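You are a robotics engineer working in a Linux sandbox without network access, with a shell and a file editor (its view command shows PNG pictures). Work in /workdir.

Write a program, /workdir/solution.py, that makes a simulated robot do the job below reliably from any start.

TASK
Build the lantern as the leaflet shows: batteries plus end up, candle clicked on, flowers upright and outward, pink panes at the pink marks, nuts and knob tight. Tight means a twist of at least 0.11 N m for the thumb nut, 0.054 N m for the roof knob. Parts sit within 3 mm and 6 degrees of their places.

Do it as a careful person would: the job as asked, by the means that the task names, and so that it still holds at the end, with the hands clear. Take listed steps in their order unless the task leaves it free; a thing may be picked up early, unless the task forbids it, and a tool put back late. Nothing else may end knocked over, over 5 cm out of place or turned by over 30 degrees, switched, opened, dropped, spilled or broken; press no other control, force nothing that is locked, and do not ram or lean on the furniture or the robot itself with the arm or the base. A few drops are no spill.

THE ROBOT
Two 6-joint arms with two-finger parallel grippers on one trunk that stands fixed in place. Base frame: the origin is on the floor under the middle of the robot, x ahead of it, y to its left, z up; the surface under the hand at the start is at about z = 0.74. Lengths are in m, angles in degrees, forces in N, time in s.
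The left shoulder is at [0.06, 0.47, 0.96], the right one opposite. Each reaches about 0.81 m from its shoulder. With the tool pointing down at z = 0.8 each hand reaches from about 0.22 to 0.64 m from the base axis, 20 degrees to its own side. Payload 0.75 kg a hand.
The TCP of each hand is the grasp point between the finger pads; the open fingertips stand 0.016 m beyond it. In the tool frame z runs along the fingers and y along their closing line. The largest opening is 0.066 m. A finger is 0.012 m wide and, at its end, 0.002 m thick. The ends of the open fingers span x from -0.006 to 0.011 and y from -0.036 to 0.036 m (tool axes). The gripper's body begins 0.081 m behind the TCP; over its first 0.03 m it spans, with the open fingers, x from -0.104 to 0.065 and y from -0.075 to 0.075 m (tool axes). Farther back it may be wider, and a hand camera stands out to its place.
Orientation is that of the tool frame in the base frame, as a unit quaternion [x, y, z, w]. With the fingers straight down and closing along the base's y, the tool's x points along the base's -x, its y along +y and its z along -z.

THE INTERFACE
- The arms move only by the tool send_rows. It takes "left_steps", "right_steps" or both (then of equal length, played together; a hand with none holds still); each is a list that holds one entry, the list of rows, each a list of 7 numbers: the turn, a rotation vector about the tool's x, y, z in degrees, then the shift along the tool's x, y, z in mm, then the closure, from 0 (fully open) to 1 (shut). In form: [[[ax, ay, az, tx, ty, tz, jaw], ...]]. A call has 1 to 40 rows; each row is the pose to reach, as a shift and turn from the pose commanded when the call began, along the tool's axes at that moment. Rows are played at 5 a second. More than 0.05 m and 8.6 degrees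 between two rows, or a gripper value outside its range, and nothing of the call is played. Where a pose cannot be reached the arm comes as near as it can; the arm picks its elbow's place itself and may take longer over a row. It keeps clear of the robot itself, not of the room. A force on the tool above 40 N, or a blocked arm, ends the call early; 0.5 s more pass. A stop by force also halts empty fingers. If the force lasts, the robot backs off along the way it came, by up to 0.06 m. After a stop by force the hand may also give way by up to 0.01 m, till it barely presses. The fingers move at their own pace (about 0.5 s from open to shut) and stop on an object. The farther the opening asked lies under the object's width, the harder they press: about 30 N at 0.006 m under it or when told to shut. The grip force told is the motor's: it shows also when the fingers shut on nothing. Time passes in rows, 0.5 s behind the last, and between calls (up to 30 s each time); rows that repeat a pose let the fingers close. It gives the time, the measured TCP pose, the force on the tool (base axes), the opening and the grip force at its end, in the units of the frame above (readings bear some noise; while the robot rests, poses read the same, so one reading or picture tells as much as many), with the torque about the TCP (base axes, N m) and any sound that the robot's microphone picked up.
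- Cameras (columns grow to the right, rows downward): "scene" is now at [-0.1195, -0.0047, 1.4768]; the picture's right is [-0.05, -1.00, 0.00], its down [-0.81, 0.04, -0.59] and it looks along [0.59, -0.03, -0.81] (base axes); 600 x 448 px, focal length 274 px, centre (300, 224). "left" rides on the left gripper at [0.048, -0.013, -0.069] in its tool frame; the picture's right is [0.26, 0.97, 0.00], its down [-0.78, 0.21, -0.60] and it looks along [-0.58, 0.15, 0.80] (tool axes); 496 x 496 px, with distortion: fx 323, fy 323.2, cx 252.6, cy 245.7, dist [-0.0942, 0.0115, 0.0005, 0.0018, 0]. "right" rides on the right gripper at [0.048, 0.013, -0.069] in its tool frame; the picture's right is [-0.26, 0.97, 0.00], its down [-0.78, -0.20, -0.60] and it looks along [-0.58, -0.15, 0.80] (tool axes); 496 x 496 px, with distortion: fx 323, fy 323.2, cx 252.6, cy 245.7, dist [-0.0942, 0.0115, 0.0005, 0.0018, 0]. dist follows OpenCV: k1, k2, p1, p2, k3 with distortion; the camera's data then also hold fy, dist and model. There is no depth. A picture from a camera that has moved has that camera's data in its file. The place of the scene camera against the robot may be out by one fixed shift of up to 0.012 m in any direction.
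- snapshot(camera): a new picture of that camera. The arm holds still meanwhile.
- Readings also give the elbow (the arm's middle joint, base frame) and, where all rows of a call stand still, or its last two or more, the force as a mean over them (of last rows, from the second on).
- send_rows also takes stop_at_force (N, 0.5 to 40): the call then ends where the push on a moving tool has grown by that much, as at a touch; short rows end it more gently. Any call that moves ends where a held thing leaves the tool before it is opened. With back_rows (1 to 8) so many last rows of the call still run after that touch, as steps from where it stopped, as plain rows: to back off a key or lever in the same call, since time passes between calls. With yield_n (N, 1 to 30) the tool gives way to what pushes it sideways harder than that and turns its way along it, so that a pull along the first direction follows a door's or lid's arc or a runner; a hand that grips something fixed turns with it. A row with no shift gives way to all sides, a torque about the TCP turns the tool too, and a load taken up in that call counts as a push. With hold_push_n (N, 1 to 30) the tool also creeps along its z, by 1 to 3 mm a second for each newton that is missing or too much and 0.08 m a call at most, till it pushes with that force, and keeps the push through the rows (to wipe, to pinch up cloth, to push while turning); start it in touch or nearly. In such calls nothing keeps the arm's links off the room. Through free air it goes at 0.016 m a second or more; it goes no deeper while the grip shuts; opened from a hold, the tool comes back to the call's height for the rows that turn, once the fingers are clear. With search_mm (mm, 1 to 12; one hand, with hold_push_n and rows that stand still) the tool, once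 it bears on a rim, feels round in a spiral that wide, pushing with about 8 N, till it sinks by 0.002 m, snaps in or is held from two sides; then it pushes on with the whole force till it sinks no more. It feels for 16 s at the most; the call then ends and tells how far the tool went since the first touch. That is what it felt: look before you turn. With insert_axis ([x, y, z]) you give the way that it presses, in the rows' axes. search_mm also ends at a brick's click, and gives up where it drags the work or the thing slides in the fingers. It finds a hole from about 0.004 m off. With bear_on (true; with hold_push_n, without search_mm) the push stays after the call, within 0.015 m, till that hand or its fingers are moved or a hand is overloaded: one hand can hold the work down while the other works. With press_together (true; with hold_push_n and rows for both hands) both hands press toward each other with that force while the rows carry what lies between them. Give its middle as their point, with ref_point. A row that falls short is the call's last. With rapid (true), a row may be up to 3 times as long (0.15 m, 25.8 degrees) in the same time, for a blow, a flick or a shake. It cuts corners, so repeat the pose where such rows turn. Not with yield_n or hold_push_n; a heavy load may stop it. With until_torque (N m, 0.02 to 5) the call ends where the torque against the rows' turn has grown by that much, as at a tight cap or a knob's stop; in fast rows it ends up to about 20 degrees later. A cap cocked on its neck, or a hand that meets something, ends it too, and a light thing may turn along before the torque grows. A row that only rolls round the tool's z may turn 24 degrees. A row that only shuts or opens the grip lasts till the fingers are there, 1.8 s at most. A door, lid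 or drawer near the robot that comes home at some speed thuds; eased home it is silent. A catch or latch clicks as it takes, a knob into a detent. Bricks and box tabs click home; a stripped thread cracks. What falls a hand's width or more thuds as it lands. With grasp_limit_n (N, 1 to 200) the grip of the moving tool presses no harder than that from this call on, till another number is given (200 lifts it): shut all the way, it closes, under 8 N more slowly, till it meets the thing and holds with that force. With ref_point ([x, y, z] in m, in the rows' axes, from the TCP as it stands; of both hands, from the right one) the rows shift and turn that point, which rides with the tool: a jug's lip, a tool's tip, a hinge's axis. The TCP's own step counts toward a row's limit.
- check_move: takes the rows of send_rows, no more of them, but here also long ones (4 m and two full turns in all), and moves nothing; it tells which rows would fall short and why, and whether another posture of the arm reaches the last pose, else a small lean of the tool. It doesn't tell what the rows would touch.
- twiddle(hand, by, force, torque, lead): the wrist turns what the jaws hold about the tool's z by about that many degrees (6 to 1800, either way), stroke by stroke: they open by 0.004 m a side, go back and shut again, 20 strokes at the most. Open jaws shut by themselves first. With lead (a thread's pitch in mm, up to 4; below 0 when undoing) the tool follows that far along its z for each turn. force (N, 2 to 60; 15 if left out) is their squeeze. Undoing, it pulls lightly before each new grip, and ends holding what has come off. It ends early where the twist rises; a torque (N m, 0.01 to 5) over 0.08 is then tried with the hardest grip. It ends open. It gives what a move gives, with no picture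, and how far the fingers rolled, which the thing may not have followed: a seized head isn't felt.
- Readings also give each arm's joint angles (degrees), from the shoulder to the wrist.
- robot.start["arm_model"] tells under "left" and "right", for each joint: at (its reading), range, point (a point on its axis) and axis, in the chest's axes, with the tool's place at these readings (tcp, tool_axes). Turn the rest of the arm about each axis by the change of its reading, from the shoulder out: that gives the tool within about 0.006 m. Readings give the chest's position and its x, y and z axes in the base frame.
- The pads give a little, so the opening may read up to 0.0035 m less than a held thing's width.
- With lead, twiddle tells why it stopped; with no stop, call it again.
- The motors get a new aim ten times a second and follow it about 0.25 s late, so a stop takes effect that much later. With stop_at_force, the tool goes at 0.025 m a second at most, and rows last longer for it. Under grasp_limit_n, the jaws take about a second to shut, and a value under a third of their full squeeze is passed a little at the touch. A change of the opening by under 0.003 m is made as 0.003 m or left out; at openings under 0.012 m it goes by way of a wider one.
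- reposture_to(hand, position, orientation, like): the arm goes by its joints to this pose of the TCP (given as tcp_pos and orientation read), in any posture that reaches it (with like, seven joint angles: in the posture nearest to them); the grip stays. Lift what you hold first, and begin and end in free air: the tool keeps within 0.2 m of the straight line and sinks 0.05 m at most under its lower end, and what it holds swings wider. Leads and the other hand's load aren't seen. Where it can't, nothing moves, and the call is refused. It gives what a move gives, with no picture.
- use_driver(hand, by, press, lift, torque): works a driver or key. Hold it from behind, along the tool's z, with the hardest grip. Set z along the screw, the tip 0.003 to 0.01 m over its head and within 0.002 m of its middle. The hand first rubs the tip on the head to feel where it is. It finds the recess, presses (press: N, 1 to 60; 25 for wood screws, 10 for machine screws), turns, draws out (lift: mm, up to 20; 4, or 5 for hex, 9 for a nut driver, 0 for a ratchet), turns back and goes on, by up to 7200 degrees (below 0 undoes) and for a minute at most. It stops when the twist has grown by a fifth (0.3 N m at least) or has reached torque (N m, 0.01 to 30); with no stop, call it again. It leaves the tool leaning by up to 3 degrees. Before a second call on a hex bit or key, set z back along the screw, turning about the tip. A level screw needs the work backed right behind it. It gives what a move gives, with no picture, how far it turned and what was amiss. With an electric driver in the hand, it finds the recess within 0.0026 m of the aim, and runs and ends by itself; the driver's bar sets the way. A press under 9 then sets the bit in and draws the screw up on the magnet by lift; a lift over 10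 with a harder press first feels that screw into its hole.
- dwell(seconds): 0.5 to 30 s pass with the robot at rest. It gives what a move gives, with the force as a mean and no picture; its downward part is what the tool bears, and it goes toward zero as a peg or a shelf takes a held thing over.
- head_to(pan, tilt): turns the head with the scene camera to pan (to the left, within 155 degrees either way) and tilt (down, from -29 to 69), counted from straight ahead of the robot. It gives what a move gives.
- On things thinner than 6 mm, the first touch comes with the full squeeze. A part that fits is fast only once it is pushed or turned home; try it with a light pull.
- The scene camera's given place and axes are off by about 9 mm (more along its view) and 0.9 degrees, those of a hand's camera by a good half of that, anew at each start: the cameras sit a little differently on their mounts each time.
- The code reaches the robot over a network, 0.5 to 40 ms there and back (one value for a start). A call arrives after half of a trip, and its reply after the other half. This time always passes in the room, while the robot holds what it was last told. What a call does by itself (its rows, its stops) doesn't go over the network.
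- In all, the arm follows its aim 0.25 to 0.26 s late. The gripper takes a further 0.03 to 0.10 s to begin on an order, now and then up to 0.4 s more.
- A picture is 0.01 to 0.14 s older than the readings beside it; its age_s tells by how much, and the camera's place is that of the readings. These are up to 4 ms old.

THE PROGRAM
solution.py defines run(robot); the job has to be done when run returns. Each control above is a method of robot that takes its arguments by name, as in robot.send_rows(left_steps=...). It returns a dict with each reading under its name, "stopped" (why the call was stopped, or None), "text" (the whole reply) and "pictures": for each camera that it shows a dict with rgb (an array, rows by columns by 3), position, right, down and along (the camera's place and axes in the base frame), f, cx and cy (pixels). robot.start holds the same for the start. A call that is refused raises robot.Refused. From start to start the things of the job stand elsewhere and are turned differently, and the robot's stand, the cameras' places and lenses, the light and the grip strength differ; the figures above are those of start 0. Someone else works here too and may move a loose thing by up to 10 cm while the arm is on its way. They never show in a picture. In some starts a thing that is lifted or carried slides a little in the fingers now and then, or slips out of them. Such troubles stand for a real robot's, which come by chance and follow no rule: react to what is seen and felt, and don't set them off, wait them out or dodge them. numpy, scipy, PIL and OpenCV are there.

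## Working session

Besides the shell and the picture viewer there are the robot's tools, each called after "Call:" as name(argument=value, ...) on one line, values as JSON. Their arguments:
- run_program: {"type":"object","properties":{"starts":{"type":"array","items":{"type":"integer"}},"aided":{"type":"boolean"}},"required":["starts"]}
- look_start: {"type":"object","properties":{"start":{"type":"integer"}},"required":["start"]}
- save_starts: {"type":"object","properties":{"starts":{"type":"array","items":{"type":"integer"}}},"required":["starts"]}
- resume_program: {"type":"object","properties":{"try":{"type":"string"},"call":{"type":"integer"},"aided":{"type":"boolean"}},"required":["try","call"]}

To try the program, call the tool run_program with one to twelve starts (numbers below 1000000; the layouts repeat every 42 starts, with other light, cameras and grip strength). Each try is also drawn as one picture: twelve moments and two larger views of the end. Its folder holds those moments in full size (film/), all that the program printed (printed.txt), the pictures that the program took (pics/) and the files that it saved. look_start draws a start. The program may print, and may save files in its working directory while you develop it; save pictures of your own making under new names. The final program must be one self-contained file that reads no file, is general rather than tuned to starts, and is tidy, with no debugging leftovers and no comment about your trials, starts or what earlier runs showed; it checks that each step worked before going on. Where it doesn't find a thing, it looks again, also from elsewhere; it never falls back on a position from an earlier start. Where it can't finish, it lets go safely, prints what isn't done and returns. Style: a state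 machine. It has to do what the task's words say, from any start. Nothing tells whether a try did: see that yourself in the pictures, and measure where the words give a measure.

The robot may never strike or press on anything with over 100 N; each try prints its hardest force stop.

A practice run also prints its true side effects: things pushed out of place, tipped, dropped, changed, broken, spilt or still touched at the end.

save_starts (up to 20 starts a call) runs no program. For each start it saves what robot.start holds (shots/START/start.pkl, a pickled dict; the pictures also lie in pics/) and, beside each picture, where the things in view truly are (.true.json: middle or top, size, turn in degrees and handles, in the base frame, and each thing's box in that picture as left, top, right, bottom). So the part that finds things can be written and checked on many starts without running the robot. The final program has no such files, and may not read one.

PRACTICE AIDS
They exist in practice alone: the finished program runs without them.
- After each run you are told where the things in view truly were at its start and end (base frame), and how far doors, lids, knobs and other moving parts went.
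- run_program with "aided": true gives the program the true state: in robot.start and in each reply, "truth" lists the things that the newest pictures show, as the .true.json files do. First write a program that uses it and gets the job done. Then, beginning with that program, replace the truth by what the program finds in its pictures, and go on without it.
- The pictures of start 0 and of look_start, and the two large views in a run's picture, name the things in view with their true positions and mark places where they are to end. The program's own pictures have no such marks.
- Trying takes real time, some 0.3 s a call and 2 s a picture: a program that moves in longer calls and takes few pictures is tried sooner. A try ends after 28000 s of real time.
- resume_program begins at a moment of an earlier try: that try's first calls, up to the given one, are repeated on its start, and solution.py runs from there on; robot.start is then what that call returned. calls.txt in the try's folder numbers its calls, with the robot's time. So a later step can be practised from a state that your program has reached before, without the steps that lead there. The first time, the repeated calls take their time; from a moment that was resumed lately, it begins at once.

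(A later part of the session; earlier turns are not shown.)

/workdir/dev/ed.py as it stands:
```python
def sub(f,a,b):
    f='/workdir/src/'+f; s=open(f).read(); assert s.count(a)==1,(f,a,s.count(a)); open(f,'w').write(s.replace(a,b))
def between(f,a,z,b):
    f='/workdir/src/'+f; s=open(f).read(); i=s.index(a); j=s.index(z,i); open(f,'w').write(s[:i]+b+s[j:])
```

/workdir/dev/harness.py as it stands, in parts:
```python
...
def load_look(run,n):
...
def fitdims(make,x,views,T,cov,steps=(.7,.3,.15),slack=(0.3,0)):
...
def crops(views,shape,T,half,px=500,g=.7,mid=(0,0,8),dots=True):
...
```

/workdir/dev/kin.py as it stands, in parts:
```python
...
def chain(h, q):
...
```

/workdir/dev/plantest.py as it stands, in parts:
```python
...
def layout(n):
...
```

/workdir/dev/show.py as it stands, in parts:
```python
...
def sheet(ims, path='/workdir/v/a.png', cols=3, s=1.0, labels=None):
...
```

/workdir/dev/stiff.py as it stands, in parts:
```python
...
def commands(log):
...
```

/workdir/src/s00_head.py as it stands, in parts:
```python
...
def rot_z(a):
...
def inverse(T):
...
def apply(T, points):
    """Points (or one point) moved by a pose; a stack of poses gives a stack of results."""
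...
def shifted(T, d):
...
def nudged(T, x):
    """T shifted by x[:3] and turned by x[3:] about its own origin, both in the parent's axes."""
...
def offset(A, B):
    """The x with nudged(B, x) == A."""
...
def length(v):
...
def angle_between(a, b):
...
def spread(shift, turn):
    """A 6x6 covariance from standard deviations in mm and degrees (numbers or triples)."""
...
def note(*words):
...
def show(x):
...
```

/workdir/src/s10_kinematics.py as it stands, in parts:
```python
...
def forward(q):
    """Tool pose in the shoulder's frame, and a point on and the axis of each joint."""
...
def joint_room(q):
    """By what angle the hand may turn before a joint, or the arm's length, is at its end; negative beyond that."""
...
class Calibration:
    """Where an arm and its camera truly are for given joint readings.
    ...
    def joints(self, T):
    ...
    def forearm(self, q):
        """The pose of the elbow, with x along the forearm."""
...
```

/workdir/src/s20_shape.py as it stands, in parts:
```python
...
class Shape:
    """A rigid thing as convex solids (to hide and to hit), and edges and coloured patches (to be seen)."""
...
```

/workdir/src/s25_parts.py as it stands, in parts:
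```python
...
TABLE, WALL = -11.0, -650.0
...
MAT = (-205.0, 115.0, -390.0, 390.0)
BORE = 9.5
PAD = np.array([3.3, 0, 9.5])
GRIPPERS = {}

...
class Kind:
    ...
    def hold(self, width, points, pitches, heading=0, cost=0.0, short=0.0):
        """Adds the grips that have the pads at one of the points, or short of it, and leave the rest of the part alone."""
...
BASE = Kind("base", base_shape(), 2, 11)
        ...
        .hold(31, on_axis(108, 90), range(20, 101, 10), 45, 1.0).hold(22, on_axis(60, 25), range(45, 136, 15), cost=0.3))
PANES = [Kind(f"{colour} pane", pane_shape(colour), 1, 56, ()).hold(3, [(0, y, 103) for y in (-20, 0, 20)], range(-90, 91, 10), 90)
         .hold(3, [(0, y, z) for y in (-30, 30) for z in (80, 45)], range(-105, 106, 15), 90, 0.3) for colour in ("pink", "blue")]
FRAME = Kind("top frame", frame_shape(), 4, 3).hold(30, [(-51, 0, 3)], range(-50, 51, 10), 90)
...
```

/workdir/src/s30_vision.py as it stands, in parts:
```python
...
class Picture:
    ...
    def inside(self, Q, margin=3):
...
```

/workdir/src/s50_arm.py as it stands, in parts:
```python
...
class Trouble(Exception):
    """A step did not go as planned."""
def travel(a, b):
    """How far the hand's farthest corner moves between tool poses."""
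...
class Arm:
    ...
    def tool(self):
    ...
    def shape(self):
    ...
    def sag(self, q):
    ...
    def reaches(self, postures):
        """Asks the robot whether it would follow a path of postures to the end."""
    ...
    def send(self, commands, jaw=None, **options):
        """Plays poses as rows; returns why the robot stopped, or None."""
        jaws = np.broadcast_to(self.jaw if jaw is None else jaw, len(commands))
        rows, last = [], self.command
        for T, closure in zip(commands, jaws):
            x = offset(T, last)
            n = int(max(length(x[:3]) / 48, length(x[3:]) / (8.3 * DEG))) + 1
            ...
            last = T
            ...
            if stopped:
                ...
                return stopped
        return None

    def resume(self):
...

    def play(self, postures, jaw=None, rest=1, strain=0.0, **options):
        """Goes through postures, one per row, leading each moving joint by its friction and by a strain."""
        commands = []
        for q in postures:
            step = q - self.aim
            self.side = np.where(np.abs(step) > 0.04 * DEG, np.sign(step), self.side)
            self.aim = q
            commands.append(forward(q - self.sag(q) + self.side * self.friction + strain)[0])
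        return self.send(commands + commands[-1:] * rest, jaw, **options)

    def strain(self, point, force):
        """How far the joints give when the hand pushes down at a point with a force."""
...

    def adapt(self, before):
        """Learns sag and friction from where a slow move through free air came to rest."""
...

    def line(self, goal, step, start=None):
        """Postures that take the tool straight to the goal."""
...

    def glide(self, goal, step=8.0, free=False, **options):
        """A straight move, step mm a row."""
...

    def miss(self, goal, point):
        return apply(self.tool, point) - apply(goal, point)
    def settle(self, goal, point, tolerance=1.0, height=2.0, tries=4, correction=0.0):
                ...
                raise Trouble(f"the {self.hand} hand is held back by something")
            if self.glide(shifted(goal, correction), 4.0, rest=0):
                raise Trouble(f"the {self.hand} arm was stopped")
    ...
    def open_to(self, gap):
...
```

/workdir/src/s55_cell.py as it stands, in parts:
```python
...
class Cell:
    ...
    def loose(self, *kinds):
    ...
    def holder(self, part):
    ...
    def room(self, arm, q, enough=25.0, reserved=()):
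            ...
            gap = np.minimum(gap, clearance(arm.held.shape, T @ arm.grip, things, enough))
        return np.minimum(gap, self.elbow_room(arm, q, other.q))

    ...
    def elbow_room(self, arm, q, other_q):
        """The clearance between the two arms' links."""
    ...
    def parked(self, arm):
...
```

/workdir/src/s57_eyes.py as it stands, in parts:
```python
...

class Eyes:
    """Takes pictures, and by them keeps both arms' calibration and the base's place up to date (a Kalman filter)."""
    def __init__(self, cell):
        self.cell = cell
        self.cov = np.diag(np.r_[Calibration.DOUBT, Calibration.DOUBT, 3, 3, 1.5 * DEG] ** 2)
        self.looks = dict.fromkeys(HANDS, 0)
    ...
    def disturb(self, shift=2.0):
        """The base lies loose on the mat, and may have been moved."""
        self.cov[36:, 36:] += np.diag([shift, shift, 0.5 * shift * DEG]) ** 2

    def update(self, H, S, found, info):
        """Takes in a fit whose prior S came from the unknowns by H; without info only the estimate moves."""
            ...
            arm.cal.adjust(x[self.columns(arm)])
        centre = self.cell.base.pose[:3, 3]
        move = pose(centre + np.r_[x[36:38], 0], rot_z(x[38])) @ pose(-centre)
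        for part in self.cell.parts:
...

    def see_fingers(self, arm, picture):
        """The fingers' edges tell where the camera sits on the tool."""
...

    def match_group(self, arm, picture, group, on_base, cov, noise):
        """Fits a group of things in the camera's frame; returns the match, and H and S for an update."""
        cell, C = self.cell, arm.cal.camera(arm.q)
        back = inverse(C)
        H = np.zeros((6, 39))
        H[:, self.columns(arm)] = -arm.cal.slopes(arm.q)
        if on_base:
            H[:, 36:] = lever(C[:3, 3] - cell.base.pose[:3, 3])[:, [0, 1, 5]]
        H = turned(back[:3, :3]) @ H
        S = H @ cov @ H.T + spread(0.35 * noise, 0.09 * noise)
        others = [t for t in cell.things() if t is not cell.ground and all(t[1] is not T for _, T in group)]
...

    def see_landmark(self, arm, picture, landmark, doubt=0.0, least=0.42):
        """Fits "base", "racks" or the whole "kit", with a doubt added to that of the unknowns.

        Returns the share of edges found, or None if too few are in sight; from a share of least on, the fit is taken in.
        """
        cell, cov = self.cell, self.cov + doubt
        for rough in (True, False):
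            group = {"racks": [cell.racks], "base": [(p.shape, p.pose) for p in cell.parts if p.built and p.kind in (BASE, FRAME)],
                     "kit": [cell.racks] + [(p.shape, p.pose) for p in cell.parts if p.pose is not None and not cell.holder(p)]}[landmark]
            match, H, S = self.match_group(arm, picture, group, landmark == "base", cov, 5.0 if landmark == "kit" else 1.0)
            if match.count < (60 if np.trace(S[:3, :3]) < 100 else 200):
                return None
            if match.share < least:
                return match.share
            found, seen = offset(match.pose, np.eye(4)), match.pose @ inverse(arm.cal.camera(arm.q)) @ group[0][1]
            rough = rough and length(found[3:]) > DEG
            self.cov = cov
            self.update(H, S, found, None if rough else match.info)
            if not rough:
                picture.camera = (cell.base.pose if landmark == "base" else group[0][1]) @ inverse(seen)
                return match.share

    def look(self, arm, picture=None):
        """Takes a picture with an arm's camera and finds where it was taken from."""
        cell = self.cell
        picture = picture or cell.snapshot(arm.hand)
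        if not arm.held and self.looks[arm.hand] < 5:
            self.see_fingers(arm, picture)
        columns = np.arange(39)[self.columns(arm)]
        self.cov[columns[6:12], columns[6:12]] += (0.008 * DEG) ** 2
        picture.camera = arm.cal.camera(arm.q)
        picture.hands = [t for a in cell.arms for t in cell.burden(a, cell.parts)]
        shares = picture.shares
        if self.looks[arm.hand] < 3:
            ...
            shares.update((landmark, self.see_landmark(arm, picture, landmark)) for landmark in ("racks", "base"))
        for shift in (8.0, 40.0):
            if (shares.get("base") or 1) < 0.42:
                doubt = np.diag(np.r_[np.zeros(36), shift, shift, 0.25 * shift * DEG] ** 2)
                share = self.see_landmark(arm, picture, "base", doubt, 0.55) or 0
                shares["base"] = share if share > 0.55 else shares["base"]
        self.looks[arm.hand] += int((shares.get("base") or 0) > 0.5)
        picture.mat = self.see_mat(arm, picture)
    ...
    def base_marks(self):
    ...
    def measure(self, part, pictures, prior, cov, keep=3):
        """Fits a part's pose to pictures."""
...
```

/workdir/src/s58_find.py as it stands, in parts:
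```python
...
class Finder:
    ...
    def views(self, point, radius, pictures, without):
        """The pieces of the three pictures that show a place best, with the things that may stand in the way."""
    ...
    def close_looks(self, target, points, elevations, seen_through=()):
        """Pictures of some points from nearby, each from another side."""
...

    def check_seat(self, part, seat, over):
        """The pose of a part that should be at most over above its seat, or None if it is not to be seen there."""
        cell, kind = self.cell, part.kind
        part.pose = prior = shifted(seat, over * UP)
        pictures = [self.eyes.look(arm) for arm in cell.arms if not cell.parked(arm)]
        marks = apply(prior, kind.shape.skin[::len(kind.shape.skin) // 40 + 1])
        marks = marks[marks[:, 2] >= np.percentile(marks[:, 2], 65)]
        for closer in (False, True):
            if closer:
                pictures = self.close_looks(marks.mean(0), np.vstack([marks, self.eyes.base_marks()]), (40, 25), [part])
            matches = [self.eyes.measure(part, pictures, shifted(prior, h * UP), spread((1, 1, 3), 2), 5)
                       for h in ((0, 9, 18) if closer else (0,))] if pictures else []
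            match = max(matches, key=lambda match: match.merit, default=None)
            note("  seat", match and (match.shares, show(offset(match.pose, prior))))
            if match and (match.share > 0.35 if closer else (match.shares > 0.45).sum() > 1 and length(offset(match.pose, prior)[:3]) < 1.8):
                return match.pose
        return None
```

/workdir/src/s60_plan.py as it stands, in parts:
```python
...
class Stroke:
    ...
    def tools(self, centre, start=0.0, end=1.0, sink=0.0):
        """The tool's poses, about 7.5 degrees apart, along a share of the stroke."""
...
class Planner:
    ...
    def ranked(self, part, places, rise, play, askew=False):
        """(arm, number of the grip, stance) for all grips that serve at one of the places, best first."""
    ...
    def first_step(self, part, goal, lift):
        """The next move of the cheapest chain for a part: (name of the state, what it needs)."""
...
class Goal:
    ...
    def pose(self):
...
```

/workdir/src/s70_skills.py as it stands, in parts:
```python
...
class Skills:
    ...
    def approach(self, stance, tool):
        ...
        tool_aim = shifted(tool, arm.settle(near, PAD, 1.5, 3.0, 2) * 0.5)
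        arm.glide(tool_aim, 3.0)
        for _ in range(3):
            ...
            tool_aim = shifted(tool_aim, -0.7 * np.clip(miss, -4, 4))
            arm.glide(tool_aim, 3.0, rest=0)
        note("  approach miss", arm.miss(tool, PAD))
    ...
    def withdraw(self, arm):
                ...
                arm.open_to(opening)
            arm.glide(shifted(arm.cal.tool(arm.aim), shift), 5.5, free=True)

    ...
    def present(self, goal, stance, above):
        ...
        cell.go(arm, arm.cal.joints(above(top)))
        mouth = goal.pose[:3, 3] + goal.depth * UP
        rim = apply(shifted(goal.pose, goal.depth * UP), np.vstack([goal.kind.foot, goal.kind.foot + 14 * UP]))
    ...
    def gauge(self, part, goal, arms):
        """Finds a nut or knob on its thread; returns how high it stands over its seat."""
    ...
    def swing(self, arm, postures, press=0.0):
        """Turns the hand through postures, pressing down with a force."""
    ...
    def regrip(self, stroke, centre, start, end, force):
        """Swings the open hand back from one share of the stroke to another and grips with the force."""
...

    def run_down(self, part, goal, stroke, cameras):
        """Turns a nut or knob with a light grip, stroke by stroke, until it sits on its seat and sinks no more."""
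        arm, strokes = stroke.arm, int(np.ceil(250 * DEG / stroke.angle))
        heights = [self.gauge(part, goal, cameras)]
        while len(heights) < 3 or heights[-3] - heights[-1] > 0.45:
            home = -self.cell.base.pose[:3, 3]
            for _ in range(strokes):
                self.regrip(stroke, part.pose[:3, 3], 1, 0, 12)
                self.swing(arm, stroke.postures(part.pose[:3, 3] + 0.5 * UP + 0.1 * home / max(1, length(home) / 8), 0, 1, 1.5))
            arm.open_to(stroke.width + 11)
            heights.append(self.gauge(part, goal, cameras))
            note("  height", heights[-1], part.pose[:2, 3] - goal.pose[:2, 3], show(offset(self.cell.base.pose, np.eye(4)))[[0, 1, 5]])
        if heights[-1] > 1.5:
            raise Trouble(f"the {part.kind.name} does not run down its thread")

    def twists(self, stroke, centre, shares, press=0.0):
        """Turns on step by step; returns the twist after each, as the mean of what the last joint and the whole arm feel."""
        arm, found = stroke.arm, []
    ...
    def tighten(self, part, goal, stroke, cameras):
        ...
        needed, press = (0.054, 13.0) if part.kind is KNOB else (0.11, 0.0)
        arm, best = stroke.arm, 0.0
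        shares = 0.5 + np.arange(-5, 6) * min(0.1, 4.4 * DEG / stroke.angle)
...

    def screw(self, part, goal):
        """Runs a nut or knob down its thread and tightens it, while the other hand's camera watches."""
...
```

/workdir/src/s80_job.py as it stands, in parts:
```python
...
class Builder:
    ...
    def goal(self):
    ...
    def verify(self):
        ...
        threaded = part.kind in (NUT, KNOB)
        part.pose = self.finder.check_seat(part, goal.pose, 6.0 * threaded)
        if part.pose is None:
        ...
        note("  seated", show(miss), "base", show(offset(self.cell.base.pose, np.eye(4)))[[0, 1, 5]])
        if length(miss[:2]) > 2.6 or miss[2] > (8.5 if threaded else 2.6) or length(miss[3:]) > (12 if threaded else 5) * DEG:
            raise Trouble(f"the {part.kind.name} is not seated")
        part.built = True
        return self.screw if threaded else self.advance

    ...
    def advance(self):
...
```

```bash
cd /workdir/dev; cat > t.py <<'E'
from plantest import *
import s58_find; s58_find.note=lambda *a:None
k=PANES[0]; k.tools,k.widths,k.costs=np.zeros((0,4,4)),np.zeros(0),np.zeros(0)
k.hold(3, [(0, y, 103) for y in (-30,-15, 0, 15,30)], range(-90, 91, 10), 90).hold(3, [(0, y, z) for y in (-30, 30) for z in (80, 45)], range(-105, 106, 15), 90, 0.3)
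for n in (3,9,0):
  b=layout(n); cell=b.cell
  for _ in range(8):
    g=b.goal; p=cell.loose(g.kind)[0]; p.pose,p.built=g.pose,True; b.advance()
  g=b.goal; p=cell.loose(g.kind)[1]
  for drop,hover in((12,28),(12,20),(24,20),(36,20),(48,20)):
    g.drop,g.rise=drop,114-drop+hover
    l=b.planner.ranked(p,g.places,g.rise,g.play)
    out=[]
    for arm in cell.arms:
      for a,kk,s in [e for e in l if e[0] is arm][:1]: out.append((a.hand[0],round(s.cost,1),apply(p.kind.tools[kk],PAD)[1:].round(),round(angle_between(s.tool[:3,2],-UP)/DEG),(a.cal.joints(s.tool)/DEG)[1].round(),(a.cal.joints(shifted(s.tool,g.rise*UP))/DEG)[2].round()))
    try: b.planner.first_step(p,g,30); c=b.planner.chain[0]
    except Trouble: c=99
    print(n,drop,hover,*out,round(c,1))
E
python t.py | sed 's/np.float64//g;s/array//g'
```

```text
3 12 28 ('r', (3.6), ([-15., 103.]), 70, (60.0), (39.0)) 14.3
3 12 20 ('r', (3.4), ([-15., 103.]), 70, (60.0), (41.0)) 14.1
3 24 20 ('r', (1.6), ([ 15., 103.]), 70, (56.0), (50.0)) 14.3
3 36 20 ('r', (1.4), ([ 15., 103.]), 70, (54.0), (48.0)) 14.1
3 48 20 ('r', (0.7), ([ 30., 103.]), 80, (54.0), (57.0)) 13.9
9 12 28 ('l', (8.4), ([  0., 103.]), 70, (65.0), (23.0)) ('r', (8.4), ([  0., 103.]), 70, (65.0), (23.0)) 21.3
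9 12 20 ('l', (7.7), ([  0., 103.]), 70, (65.0), (26.0)) ('r', (7.7), ([  0., 103.]), 70, (65.0), (26.0)) 20.5
9 24 20 ('l', (2.9), ([-30., 103.]), 70, (59.0), (41.0)) ('r', (2.9), ([ 30., 103.]), 70, (59.0), (41.0)) 9.5
9 36 20 ('l', (2.5), ([-30., 103.]), 80, (60.0), (47.0)) ('r', (2.5), ([ 30., 103.]), 80, (60.0), (47.0)) 9.0
9 48 20 ('l', (1.3), ([-30., 103.]), 80, (59.0), (47.0)) ('r', (1.3), ([ 30., 103.]), 80, (59.0), (47.0)) 7.8
0 12 28 ('l', (1.7), ([  0., 103.]), 60, (51.0), (47.0)) ('r', (1.7), ([  0., 103.]), 60, (51.0), (47.0)) 8.3
0 12 20 ('l', (1.6), ([  0., 103.]), 60, (51.0), (48.0)) ('r', (1.6), ([  0., 103.]), 60, (51.0), (48.0)) 8.3
0 24 20 ('l', (1.0), ([  0., 103.]), 70, (52.0), (57.0)) ('r', (1.0), ([  0., 103.]), 70, (52.0), (57.0)) 6.6
0 36 20 ('l', (0.7), ([  0., 103.]), 70, (50.0), (57.0)) ('r', (0.7), ([  0., 103.]), 70, (50.0), (57.0)) 6.2
0 48 20 ('l', (0.4), ([  0., 103.]), 80, (52.0), (62.0)) ('r', (0.4), ([  0., 103.]), 80, (52.0), (62.0)) 5.6
```

```bash
cd /workdir/dev; cat > /tmp/e.py <<'E'
import sys; sys.path.insert(0,'/workdir/dev')
from ed import *
# softer reversal
between('s50_arm.py','        commands = []\n        for q in postures:','    def strain(','''        commands = []
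        for q in postures:
            side = np.where(np.abs(q - self.aim) > 0.04 * DEG, np.sign(q - self.aim), self.side)
            leads = [(self.aim, self.side + share * (side - self.side)) for share in (0.6, 0.9) if not commands and side[1] != self.side[1]]
            commands += [forward(at - self.sag(at) + lead * self.friction + strain)[0] for at, lead in leads + [(q, side)]]
            self.aim, self.side = q, side
        return self.send(commands + commands[-1:] * rest, jaw, **options)

''')
sub('s50_arm.py','''        """Goes through postures, one per row, leading each moving joint by its friction and by a strain."""''',
'''        """Goes through postures, one per row, leading each moving joint by its friction and by a strain.

        When the shoulder starts the other way, its lead is changed over gently, or the arm would overshoot.
        """''')
between('s50_arm.py','    def line(','    def miss(','''    def glide(self, goal, step=8.0, free=False, partly=False):
        """A straight move, step mm a row; if partly will do, as far as the arm reaches."""
        before, start = self.aim, self.cal.tool(self.aim)
        x, n = offset(goal, start), int(travel(goal, start) / step) + 1
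        postures = self.cal.joints(np.array([nudged(start, x * k / n) for k in range(1, n + 1)]))
        reached = np.cumprod(joint_room(postures) > -6 * DEG) > 0
        if not reached.all() and not partly:
            raise Trouble("the arm does not reach")
        stopped = self.play(postures[reached])
        if free and not stopped:
            self.adapt(before)
        return stopped

''')
sub('s50_arm.py','4.0, rest=0):','4.0):')
sub('s50_arm.py','def play(self, postures, jaw=None, rest=1, strain=0.0, **options):','def play(self, postures, strain=0.0):')
sub('s50_arm.py','return self.send(commands + commands[-1:] * rest, jaw, **options)','return self.send(commands + commands[-1:])')
sub('s70_skills.py','arm.glide(tool_aim, 3.0, rest=0)','arm.glide(tool_aim, 3.0)')
sub('s70_skills.py','arm.glide(shifted(arm.cal.tool(arm.aim), shift), 5.5, free=True)','arm.glide(shifted(arm.cal.tool(arm.aim), shift), 5.5, free=True, partly=True)')
# wall
sub('s55_cell.py','''        return np.minimum(gap, self.elbow_room(arm, q, other.q))''','''        return np.minimum.reduce([gap, self.elbow_room(arm, q, other.q), arm.cal.forearm(q)[..., 1, 3] - WALL - 100])''')
# base relocation
between('s57_eyes.py','        centre = self.cell.base.pose[:3, 3]\n        move','    def see_fingers','''        self.move_base(x[36:38], x[38])

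    def move_base(self, shift, turn):
        centre = self.cell.base.pose[:3, 3]
        move = pose(centre + np.r_[shift, 0], rot_z(turn)) @ pose(-centre)
        for part in self.cell.parts:
            if part.built:
                part.pose = move @ part.pose

''')
between('s57_eyes.py','    def match_group(','        back = inverse(C)','''    def match_landmark(self, arm, picture, landmark, cov):
        """Fits "base", "racks" or the whole "kit" in the camera's frame; returns the match, and H and S for an update."""
        cell, C = self.cell, arm.cal.camera(arm.q)
        group = {"racks": [cell.racks], "base": [(p.shape, p.pose) for p in cell.parts if p.built and p.kind in (BASE, FRAME)],
                 "kit": [cell.racks] + [(p.shape, p.pose) for p in cell.parts if p.pose is not None and not cell.holder(p)]}[landmark]
''')
sub('s57_eyes.py','        if on_base:','        if landmark == "base":')
sub('s57_eyes.py','S = H @ cov @ H.T + spread(0.35 * noise, 0.09 * noise)','S = H @ cov @ H.T + spread(0.35, 0.09) * (25 if landmark == "kit" else 1)')
between('s57_eyes.py','    def see_landmark(','    def look(','''    def see_landmark(self, arm, picture, landmark, doubt=0.0, least=0.42):
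        """Fits a landmark, with a doubt added to that of the unknowns.

        Returns the share of edges found, or None if too few are in sight; from a share of least on, the fit is taken in.
        """
        cell, cov = self.cell, self.cov + doubt
        for rough in (True, False):
            match, H, S = self.match_landmark(arm, picture, landmark, cov)
            if match.count < (60 if np.trace(S[:3, :3]) < 100 else 200):
                return None
            if match.share < least:
                return match.share
            found, camera = offset(match.pose, np.eye(4)), arm.cal.camera(arm.q) @ inverse(match.pose)
            rough, base = rough and length(found[3:]) > DEG, cell.base.pose
            self.cov = cov
            self.update(H, S, found, None if rough else match.info)
            if not rough:
                picture.camera = cell.base.pose @ inverse(base) @ camera if landmark == "base" else camera
                return match.share

    def find_base(self, arm, picture):
        """Looks for a base that is not where it was, ever farther off and at ever greater turns; returns the share of edges found, or 0."""
        for shift, turn in [(8, 0), (35, 0)] + [(20, sign * turn) for turn in (7, 14, 21) for sign in (-1, 1)]:
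            self.move_base((0, 0), turn * DEG)
            share = self.see_landmark(arm, picture, "base", np.diag(np.r_[np.zeros(36), shift, shift, 3 * DEG] ** 2), 0.55)
            if share and share > 0.55:
                return share
            self.move_base((0, 0), -turn * DEG)
            if share is None:
                break
        return 0.0

''')
between('s57_eyes.py','        for shift in (8.0, 40.0):','        self.looks[arm.hand] +=','''        if (shares.get("base") or 1) < 0.42:
            shares["base"] = max(shares["base"], self.find_base(arm, picture))
''')
# seat check
between('s58_find.py','    def check_seat(','        return None\n','''    def check_seat(self, part, seat, over):
        """The pose of a part that should be at most over above its seat, or None if it is not to be seen there."""
        cell, kind = self.cell, part.kind
        part.pose = shifted(seat, over * UP)
        pictures = [self.eyes.look(arm) for arm in cell.arms if not cell.parked(arm)]
        marks = apply(part.pose, kind.shape.skin[::len(kind.shape.skin) // 40 + 1])
        marks = marks[marks[:, 2] >= np.percentile(marks[:, 2], 65)]
        for closer in (False, True):
            if closer:
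                pictures = self.close_looks(marks.mean(0), np.vstack([marks, self.eyes.base_marks()]), (40, 25), [part])
            matches = [self.eyes.measure(part, pictures, shifted(seat(), h * UP), spread((1, 1, 3), 2), 5)
                       for h in ({0, over, over + 9, over + 18} if closer else {over})] if pictures else []
            match = max(matches, key=lambda match: match.merit, default=None)
            note("  seat", match and (match.shares, show(offset(match.pose, seat()))))
            if match and (match.share > 0.35 if closer else (match.shares > 0.45).sum() > 1
                          and length(offset(match.pose, seat())[:3] - over * UP) < 1.8):
                return match.pose
'''.replace('def check_seat(self, part, seat, over)','def check_seat(self, part, goal, over)').replace('shifted(seat, over * UP)','shifted(goal.pose, over * UP)').replace('seat()','goal.pose').replace('check_goal.pose','check_seat'))
sub('s80_job.py','self.finder.check_seat(part, goal.pose, 6.0 * threaded)','self.finder.check_seat(part, goal, 6.0 * threaded)')
sub('s80_job.py','''        part.built = True
        return self.screw''','''        part.pose, part.built = nudged(goal.pose, miss * (1, 1, threaded, 0, 0, 1)), True
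        return self.screw''')
sub('s80_job.py','miss[2] > (8.5 if threaded else 2.6)','miss[2] > (8.5 if threaded else 2.8)')
# screwing
between('s70_skills.py','    def run_down(','    def twists(','''    def run_down(self, part, goal, stroke, cameras):
        """Turns a nut or knob with a light grip until it is just over its seat; long strokes on a seated one would drag the lantern."""
        arm, heights = stroke.arm, [self.gauge(part, goal, cameras)]
        while heights[-1] > 0.6 and (len(heights) < 3 or heights[-3] - heights[-1] > 0.15):
            strokes = min(300 * DEG, (heights[-1] - 0.3) / THREAD_PITCH * 2 * np.pi) / stroke.angle
            count, home = int(strokes + 0.8) or 1, -self.cell.base.pose[:3, 3]
            start = max(0.0, 1 - strokes / count)
            for _ in range(count):
                self.regrip(stroke, part.pose[:3, 3], 1, start, 12)
                self.swing(arm, stroke.postures(part.pose[:3, 3] + 0.5 * UP + 0.1 * home / max(1, length(home) / 8), start, 1, 1.5))
            arm.open_to(stroke.width + 11)
            heights.append(self.gauge(part, goal, cameras))
            note("  height", heights[-1], part.pose[:2, 3] - goal.pose[:2, 3], show(offset(self.cell.base.pose, np.eye(4)))[[0, 1, 5]])
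        if heights[-1] > 1.5:
            raise Trouble(f"the {part.kind.name} does not run down its thread")

''')
between('s70_skills.py','        arm, best = stroke.arm, 0.0','    def screw(','''        arm, peaks = stroke.arm, []
        shares = 0.5 + np.arange(-5, 6) * min(0.1, 4.4 * DEG / stroke.angle)
        self.regrip(stroke, part.pose[:3, 3], 1, shares[0], 0)
        idle, share = self.twists(stroke, part.pose[:3, 3], shares[::2])
        while len(peaks) < 12 and not (len(peaks) > 1 and min(peaks[-2:]) > needed + 0.03):
            self.regrip(stroke, part.pose[:3, 3], share, shares[0], 200)
            twists, share = self.twists(stroke, part.pose[:3, 3], shares, press)
            twists = np.r_[0, twists - np.median(idle)]
            peaks.append(np.minimum(twists[1:], twists[:-1]).max())
            arm.open_to(stroke.width + 11)
            height = self.gauge(part, goal, cameras)
            note("  twist", twists, "idle", idle, "height", height, show(offset(self.cell.base.pose, np.eye(4)))[[0, 1, 5]])
        if max(peaks) < needed or height > 1.5:
            raise Trouble(f"the {part.kind.name} does not get tight")

''')
sub('s25_parts.py','BORE = 9.5\n','BORE = 9.5\nTHREAD_PITCH = 1.0\n')
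sub('s25_parts.py','[(0, y, 103) for y in (-20, 0, 20)]','[(0, y, 103) for y in (-30, -15, 0, 15, 30)]')
E
python /tmp/e.py; cat > t.py <<'E'
from harness import *
for run,ns in (('042_start5',(1441,1448,1449,1455,1458,1463,1466)),('042_start31',(1386,))):
  for n in ns:
    eyes,arm,p=load_look(run,n); cell=eyes.cell; b0=show(offset(cell.base.pose,np.eye(4)))[[0,1,5]]; t=time.time(); p=eyes.look(arm,p)
    print(run,n,arm.hand,b0,p.shares['base'],show(offset(cell.base.pose,np.eye(4)))[[0,1,5]],round(time.time()-t,1))
E
python t.py; grep -n "rest=\|\.line(" ../src/s[5-8]*.py
```

```text
042_start5 1441 left [11.42 -9.56 -3.06] 0.13155537010544968 [11.42 -9.57 -3.06] 2.3
042_start5 1448 left [13.29  4.61 -9.82] 0.10258287840184455 [13.29  4.61 -9.82] 2.2
042_start5 1449 right [13.29  4.61 -9.82] 0.06138867657205076 [13.29  4.61 -9.82] 0.3
042_start5 1455 right [13.29  4.61 -9.82] 0.10996658902582053 [13.26  4.65 -9.8 ] 2.1
042_start5 1458 right [13.26  4.65 -9.8 ] 0.679488411326151 [ -1.12   0.86 -19.99] 0.6
042_start5 1463 right [13.27  4.64 -9.8 ] 0.06269445430920753 [13.26  4.65 -9.8 ] 1.9
042_start5 1466 right [13.26  4.65 -9.8 ] 0.11970390423011133 [13.22  4.67 -9.8 ] 2.2
042_start31 1386 left [ 3.29 -5.96  1.13] 0.6839645467322105 [  4.76 -28.78 -10.09] 0.9
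```

```bash
cd /workdir/dev; cat > t.py <<'E'
from harness import *
for n in (1448,1455,1463,1466):
    eyes,arm,p=load_look('042_start5',n); cell=eyes.cell
    eyes.see_landmark(arm,p,'racks')
    out=[]
    for shift,turn in ((8,-10),(20,-10),(20,-7),(20,-14),(35,-10)):
        eyes.move_base((0,0),turn*DEG); m,H,S=eyes.match_landmark(arm,p,'base',eyes.cov+np.diag(np.r_[np.zeros(36),shift,shift,3*DEG]**2)); eyes.move_base((0,0),-turn*DEG); out.append((round(m.share,2),m.count))
    eyes.move_base((-14.4,-3.8),-10.2*DEG); m,H,S=eyes.match_landmark(arm,p,'base',eyes.cov+np.diag(np.r_[np.zeros(36),2,2,1*DEG]**2)); print(n,out,m.share)
E
python t.py | sed 's/np.float64//g;s/np.int64//g'
```

```text
1448 [((0.5), (791)), ((0.5), (790)), ((0.48), (803)), ((0.49), (819)), ((0.5), (790))] 0.5996272005567219
1455 [((0.51), (830)), ((0.51), (830)), ((0.51), (818)), ((0.53), (824)), ((0.51), (831))] 0.6406190410400812
1463 [((0.53), (595)), ((0.53), (595)), ((0.53), (583)), ((0.54), (561)), ((0.53), (595))] 0.6313841874566535
1466 [((0.52), (889)), ((0.52), (889)), ((0.51), (898)), ((0.53), (866)), ((0.52), (889))] 0.6570858212943985
```

```bash
cd /workdir/dev; cat > /tmp/e.py <<'E'
import sys; sys.path.insert(0,'/workdir/dev')
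from ed import *
between('s57_eyes.py','    def find_base(','    def look(','''    def find_base(self, arm, picture):
        """Looks for a base that is not where it was, ever farther off and at ever greater turns; returns the share of edges found, or 0."""
        base, camera = self.cell.base, arm.cal.camera(arm.q)
        before = base.pose
        for shift, turn in [(8, 0), (35, 0)] + [(20, sign * turn) for turn in (9, 18) for sign in (-1, 1)]:
            self.move_base(np.array([0, 0, turn * DEG]))
            match = self.match_landmark(arm, picture, "base", self.cov + base_doubt(shift, 3))[0]
            if match.count > 200 and match.share > 0.36:
                self.move_base(offset(camera @ match.pose @ inverse(camera) @ base.pose, base.pose)[[0, 1, 5]])
                share = self.see_landmark(arm, picture, "base", base_doubt(3, 1.5), 0.55) or 0
                if share > 0.55:
                    return share
            self.move_base(offset(before, base.pose)[[0, 1, 5]])
        return 0.0

''')
between('s57_eyes.py','        self.move_base(x[36:38], x[38])','        for part in self.cell.parts:','''        self.move_base(x[36:])

    def move_base(self, x):
        """Shifts the base and all that is built on it by x[:2], and turns it by x[2]."""
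        move = nudged(self.cell.base.pose, np.r_[x[:2], 0, 0, 0, x[2]]) @ inverse(self.cell.base.pose)
''')
sub('s57_eyes.py','''class Eyes:''','''def base_doubt(shift, turn):
    """The covariance of the unknowns that comes from the base alone, for a move in mm and degrees."""
    return np.diag(np.r_[np.zeros(36), shift, shift, turn * DEG] ** 2)


class Eyes:''')
sub('s57_eyes.py','np.diag(np.r_[Calibration.DOUBT, Calibration.DOUBT, 3, 3, 1.5 * DEG] ** 2)','np.diag(np.r_[Calibration.DOUBT, Calibration.DOUBT, 0, 0, 0] ** 2) + base_doubt(3, 1.5)')
sub('s57_eyes.py','self.cov[36:, 36:] += np.diag([shift, shift, 0.5 * shift * DEG]) ** 2','self.cov += base_doubt(shift, 0.5 * shift)')
E
python /tmp/e.py; cat > t.py <<'E'
from harness import *
for run,ns in (('042_start5',(1441,1448,1449,1455,1458,1463,1466)),('042_start31',(1386,))):
  for n in ns:
    eyes,arm,p=load_look(run,n); cell=eyes.cell; b0=show(offset(cell.base.pose,np.eye(4)))[[0,1,5]]; t=time.time(); p=eyes.look(arm,p)
    print(run,n,arm.hand,b0,p.shares['base'],show(offset(cell.base.pose,np.eye(4)))[[0,1,5]],round(time.time()-t,1))
E
python t.py; cat ../runs/042_start*/printed.txt | grep -o "'b': [0-9]*" | awk '{print int($2/5)*5}' | sort -n | uniq -c | tr '\n' ' '
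```

```text
042_start5 1441 left [11.42 -9.56 -3.06] 0.6448668502791375 [13.37  4.5  -9.57] 0.5
042_start5 1448 left [13.29  4.61 -9.82] 0.6058102483349853 [ -0.95   0.4  -20.4 ] 1.0
042_start5 1449 right [13.29  4.61 -9.82] 0.06138867657205076 [13.29  4.61 -9.82] 1.0
042_start5 1455 right [13.29  4.61 -9.82] 0.6400378598068528 [ -0.43   0.68 -20.32] 1.0
042_start5 1458 right [13.26  4.65 -9.8 ] 0.6953271928164507 [ -1.13   0.76 -20.  ] 0.5
042_start5 1463 right [13.27  4.64 -9.8 ] 0.6271938458832199 [ -0.66   0.57 -20.61] 0.9
042_start5 1466 right [13.26  4.65 -9.8 ] 0.6548109347046085 [ -0.22   0.62 -20.32] 1.0
042_start31 1386 left [ 3.29 -5.96  1.13] 0.6925818826916511 [  4.77 -28.78 -10.07] 0.6
     98 0       1 45       5 50      12 55      19 60      49 65      38 70      15 75       9 80       1 85       1 90       1 95 
```

```bash
cd /workdir/dev; cat > t.py <<'E'
from harness import *
import os
def make(x,gap,w,h,L):
    s=Shape(1.5)
    for side in(-1,1): s.box(x+side*(gap/2+w/2),0,0,h,w,L)
    return s
fs=sorted(glob.glob('/workdir/runs/042_start5/look1[45]*r.pkl')+glob.glob('/workdir/runs/042_start5/look1[6-7]*r.pkl')); c=[]
for f in fs:
    n=int(f[-9:-5]); eyes,arm,p=load_look('042_start5',n); C=arm.cal.camera(arm.q); Q=apply(inverse(C),[75,-180,10])
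    if p.inside(Q[None])[0] and p.shows is not None and np.abs(Q[:2]).max()<.45*Q[2]: c.append((Q[2],n))
c.sort(); print(c[:8]); views=[]
for _,n in c[:6]:
    eyes,arm,p=load_look('042_start5',n); p=eyes.look(arm,p); p.hide=p.hands; views.append(p)
x,T=fitdims(make,(0,4,8,17,70),views,pose((75,-180,0)),spread((1.5,1.5,.05),(.05,.05,.3)))
sheet(crops(views,make(*x),T,45,400),cols=3)
E
python t.py
```

```text
[(np.float64(209.42691445952227), 1631), (np.float64(226.7622303331483), 1469), (np.float64(227.1088756246705), 1787), (np.float64(228.82455494646237), 1603), (np.float64(233.3238348186327), 1540), (np.float64(249.883318428932), 1755), (np.float64(251.18479342167345), 1771), (np.float64(263.85608361810887), 1656)]
dims [-2.85  4.4   8.7  15.6  70.3 ] share [0.88 0.82 0.7  0.89 0.81 0.7 ] pose [  78.93 -180.56    0.01] [-0.  0.  1.]
```

View /workdir/v/a.png

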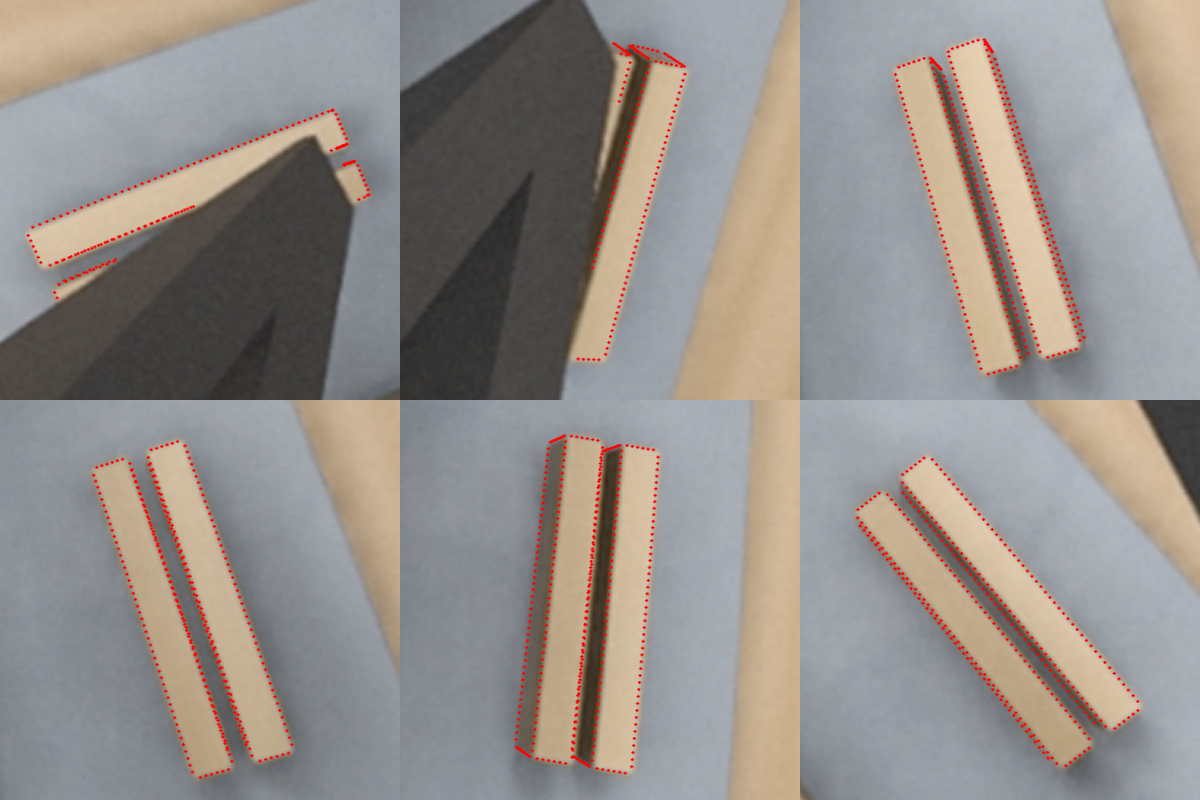

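```bash
cd /workdir; wc -l src/*; ls; ls dev
```

```text
      0 src/__pycache__
    149 src/s00_head.py
     98 src/s10_kinematics.py
    142 src/s20_shape.py
    267 src/s25_parts.py
    261 src/s30_vision.py
    210 src/s50_arm.py
    157 src/s55_cell.py
    178 src/s57_eyes.py
    257 src/s58_find.py
    286 src/s60_plan.py
    354 src/s70_skills.py
    212 src/s80_job.py
   2571 total
dev
old
pics
runs
shots
solution.py
src
start0
v
__pycache__
cam.py
cams13.pkl
colours.py
colplot.py
config.py
ed.py
ex.py
feas.py
findtest.py
finger.pkl
fitarm0.py
fitarm1.py
fitcal.py
fitfinger.py
fitkit.py
fits.py
grip.pkl
gripview.py
harness.py
kin.py
kit.pkl
leaf.py
lg.py
meas.py
odd.py
plantest.py
prep.py
replay.py
show.py
sol_dev.py
sol_seq1.py
sol_seq2.py
sol_survey.py
src_bak1
stiff.py
t.py
t2.pywc: src/__pycache__: Is a directory
```

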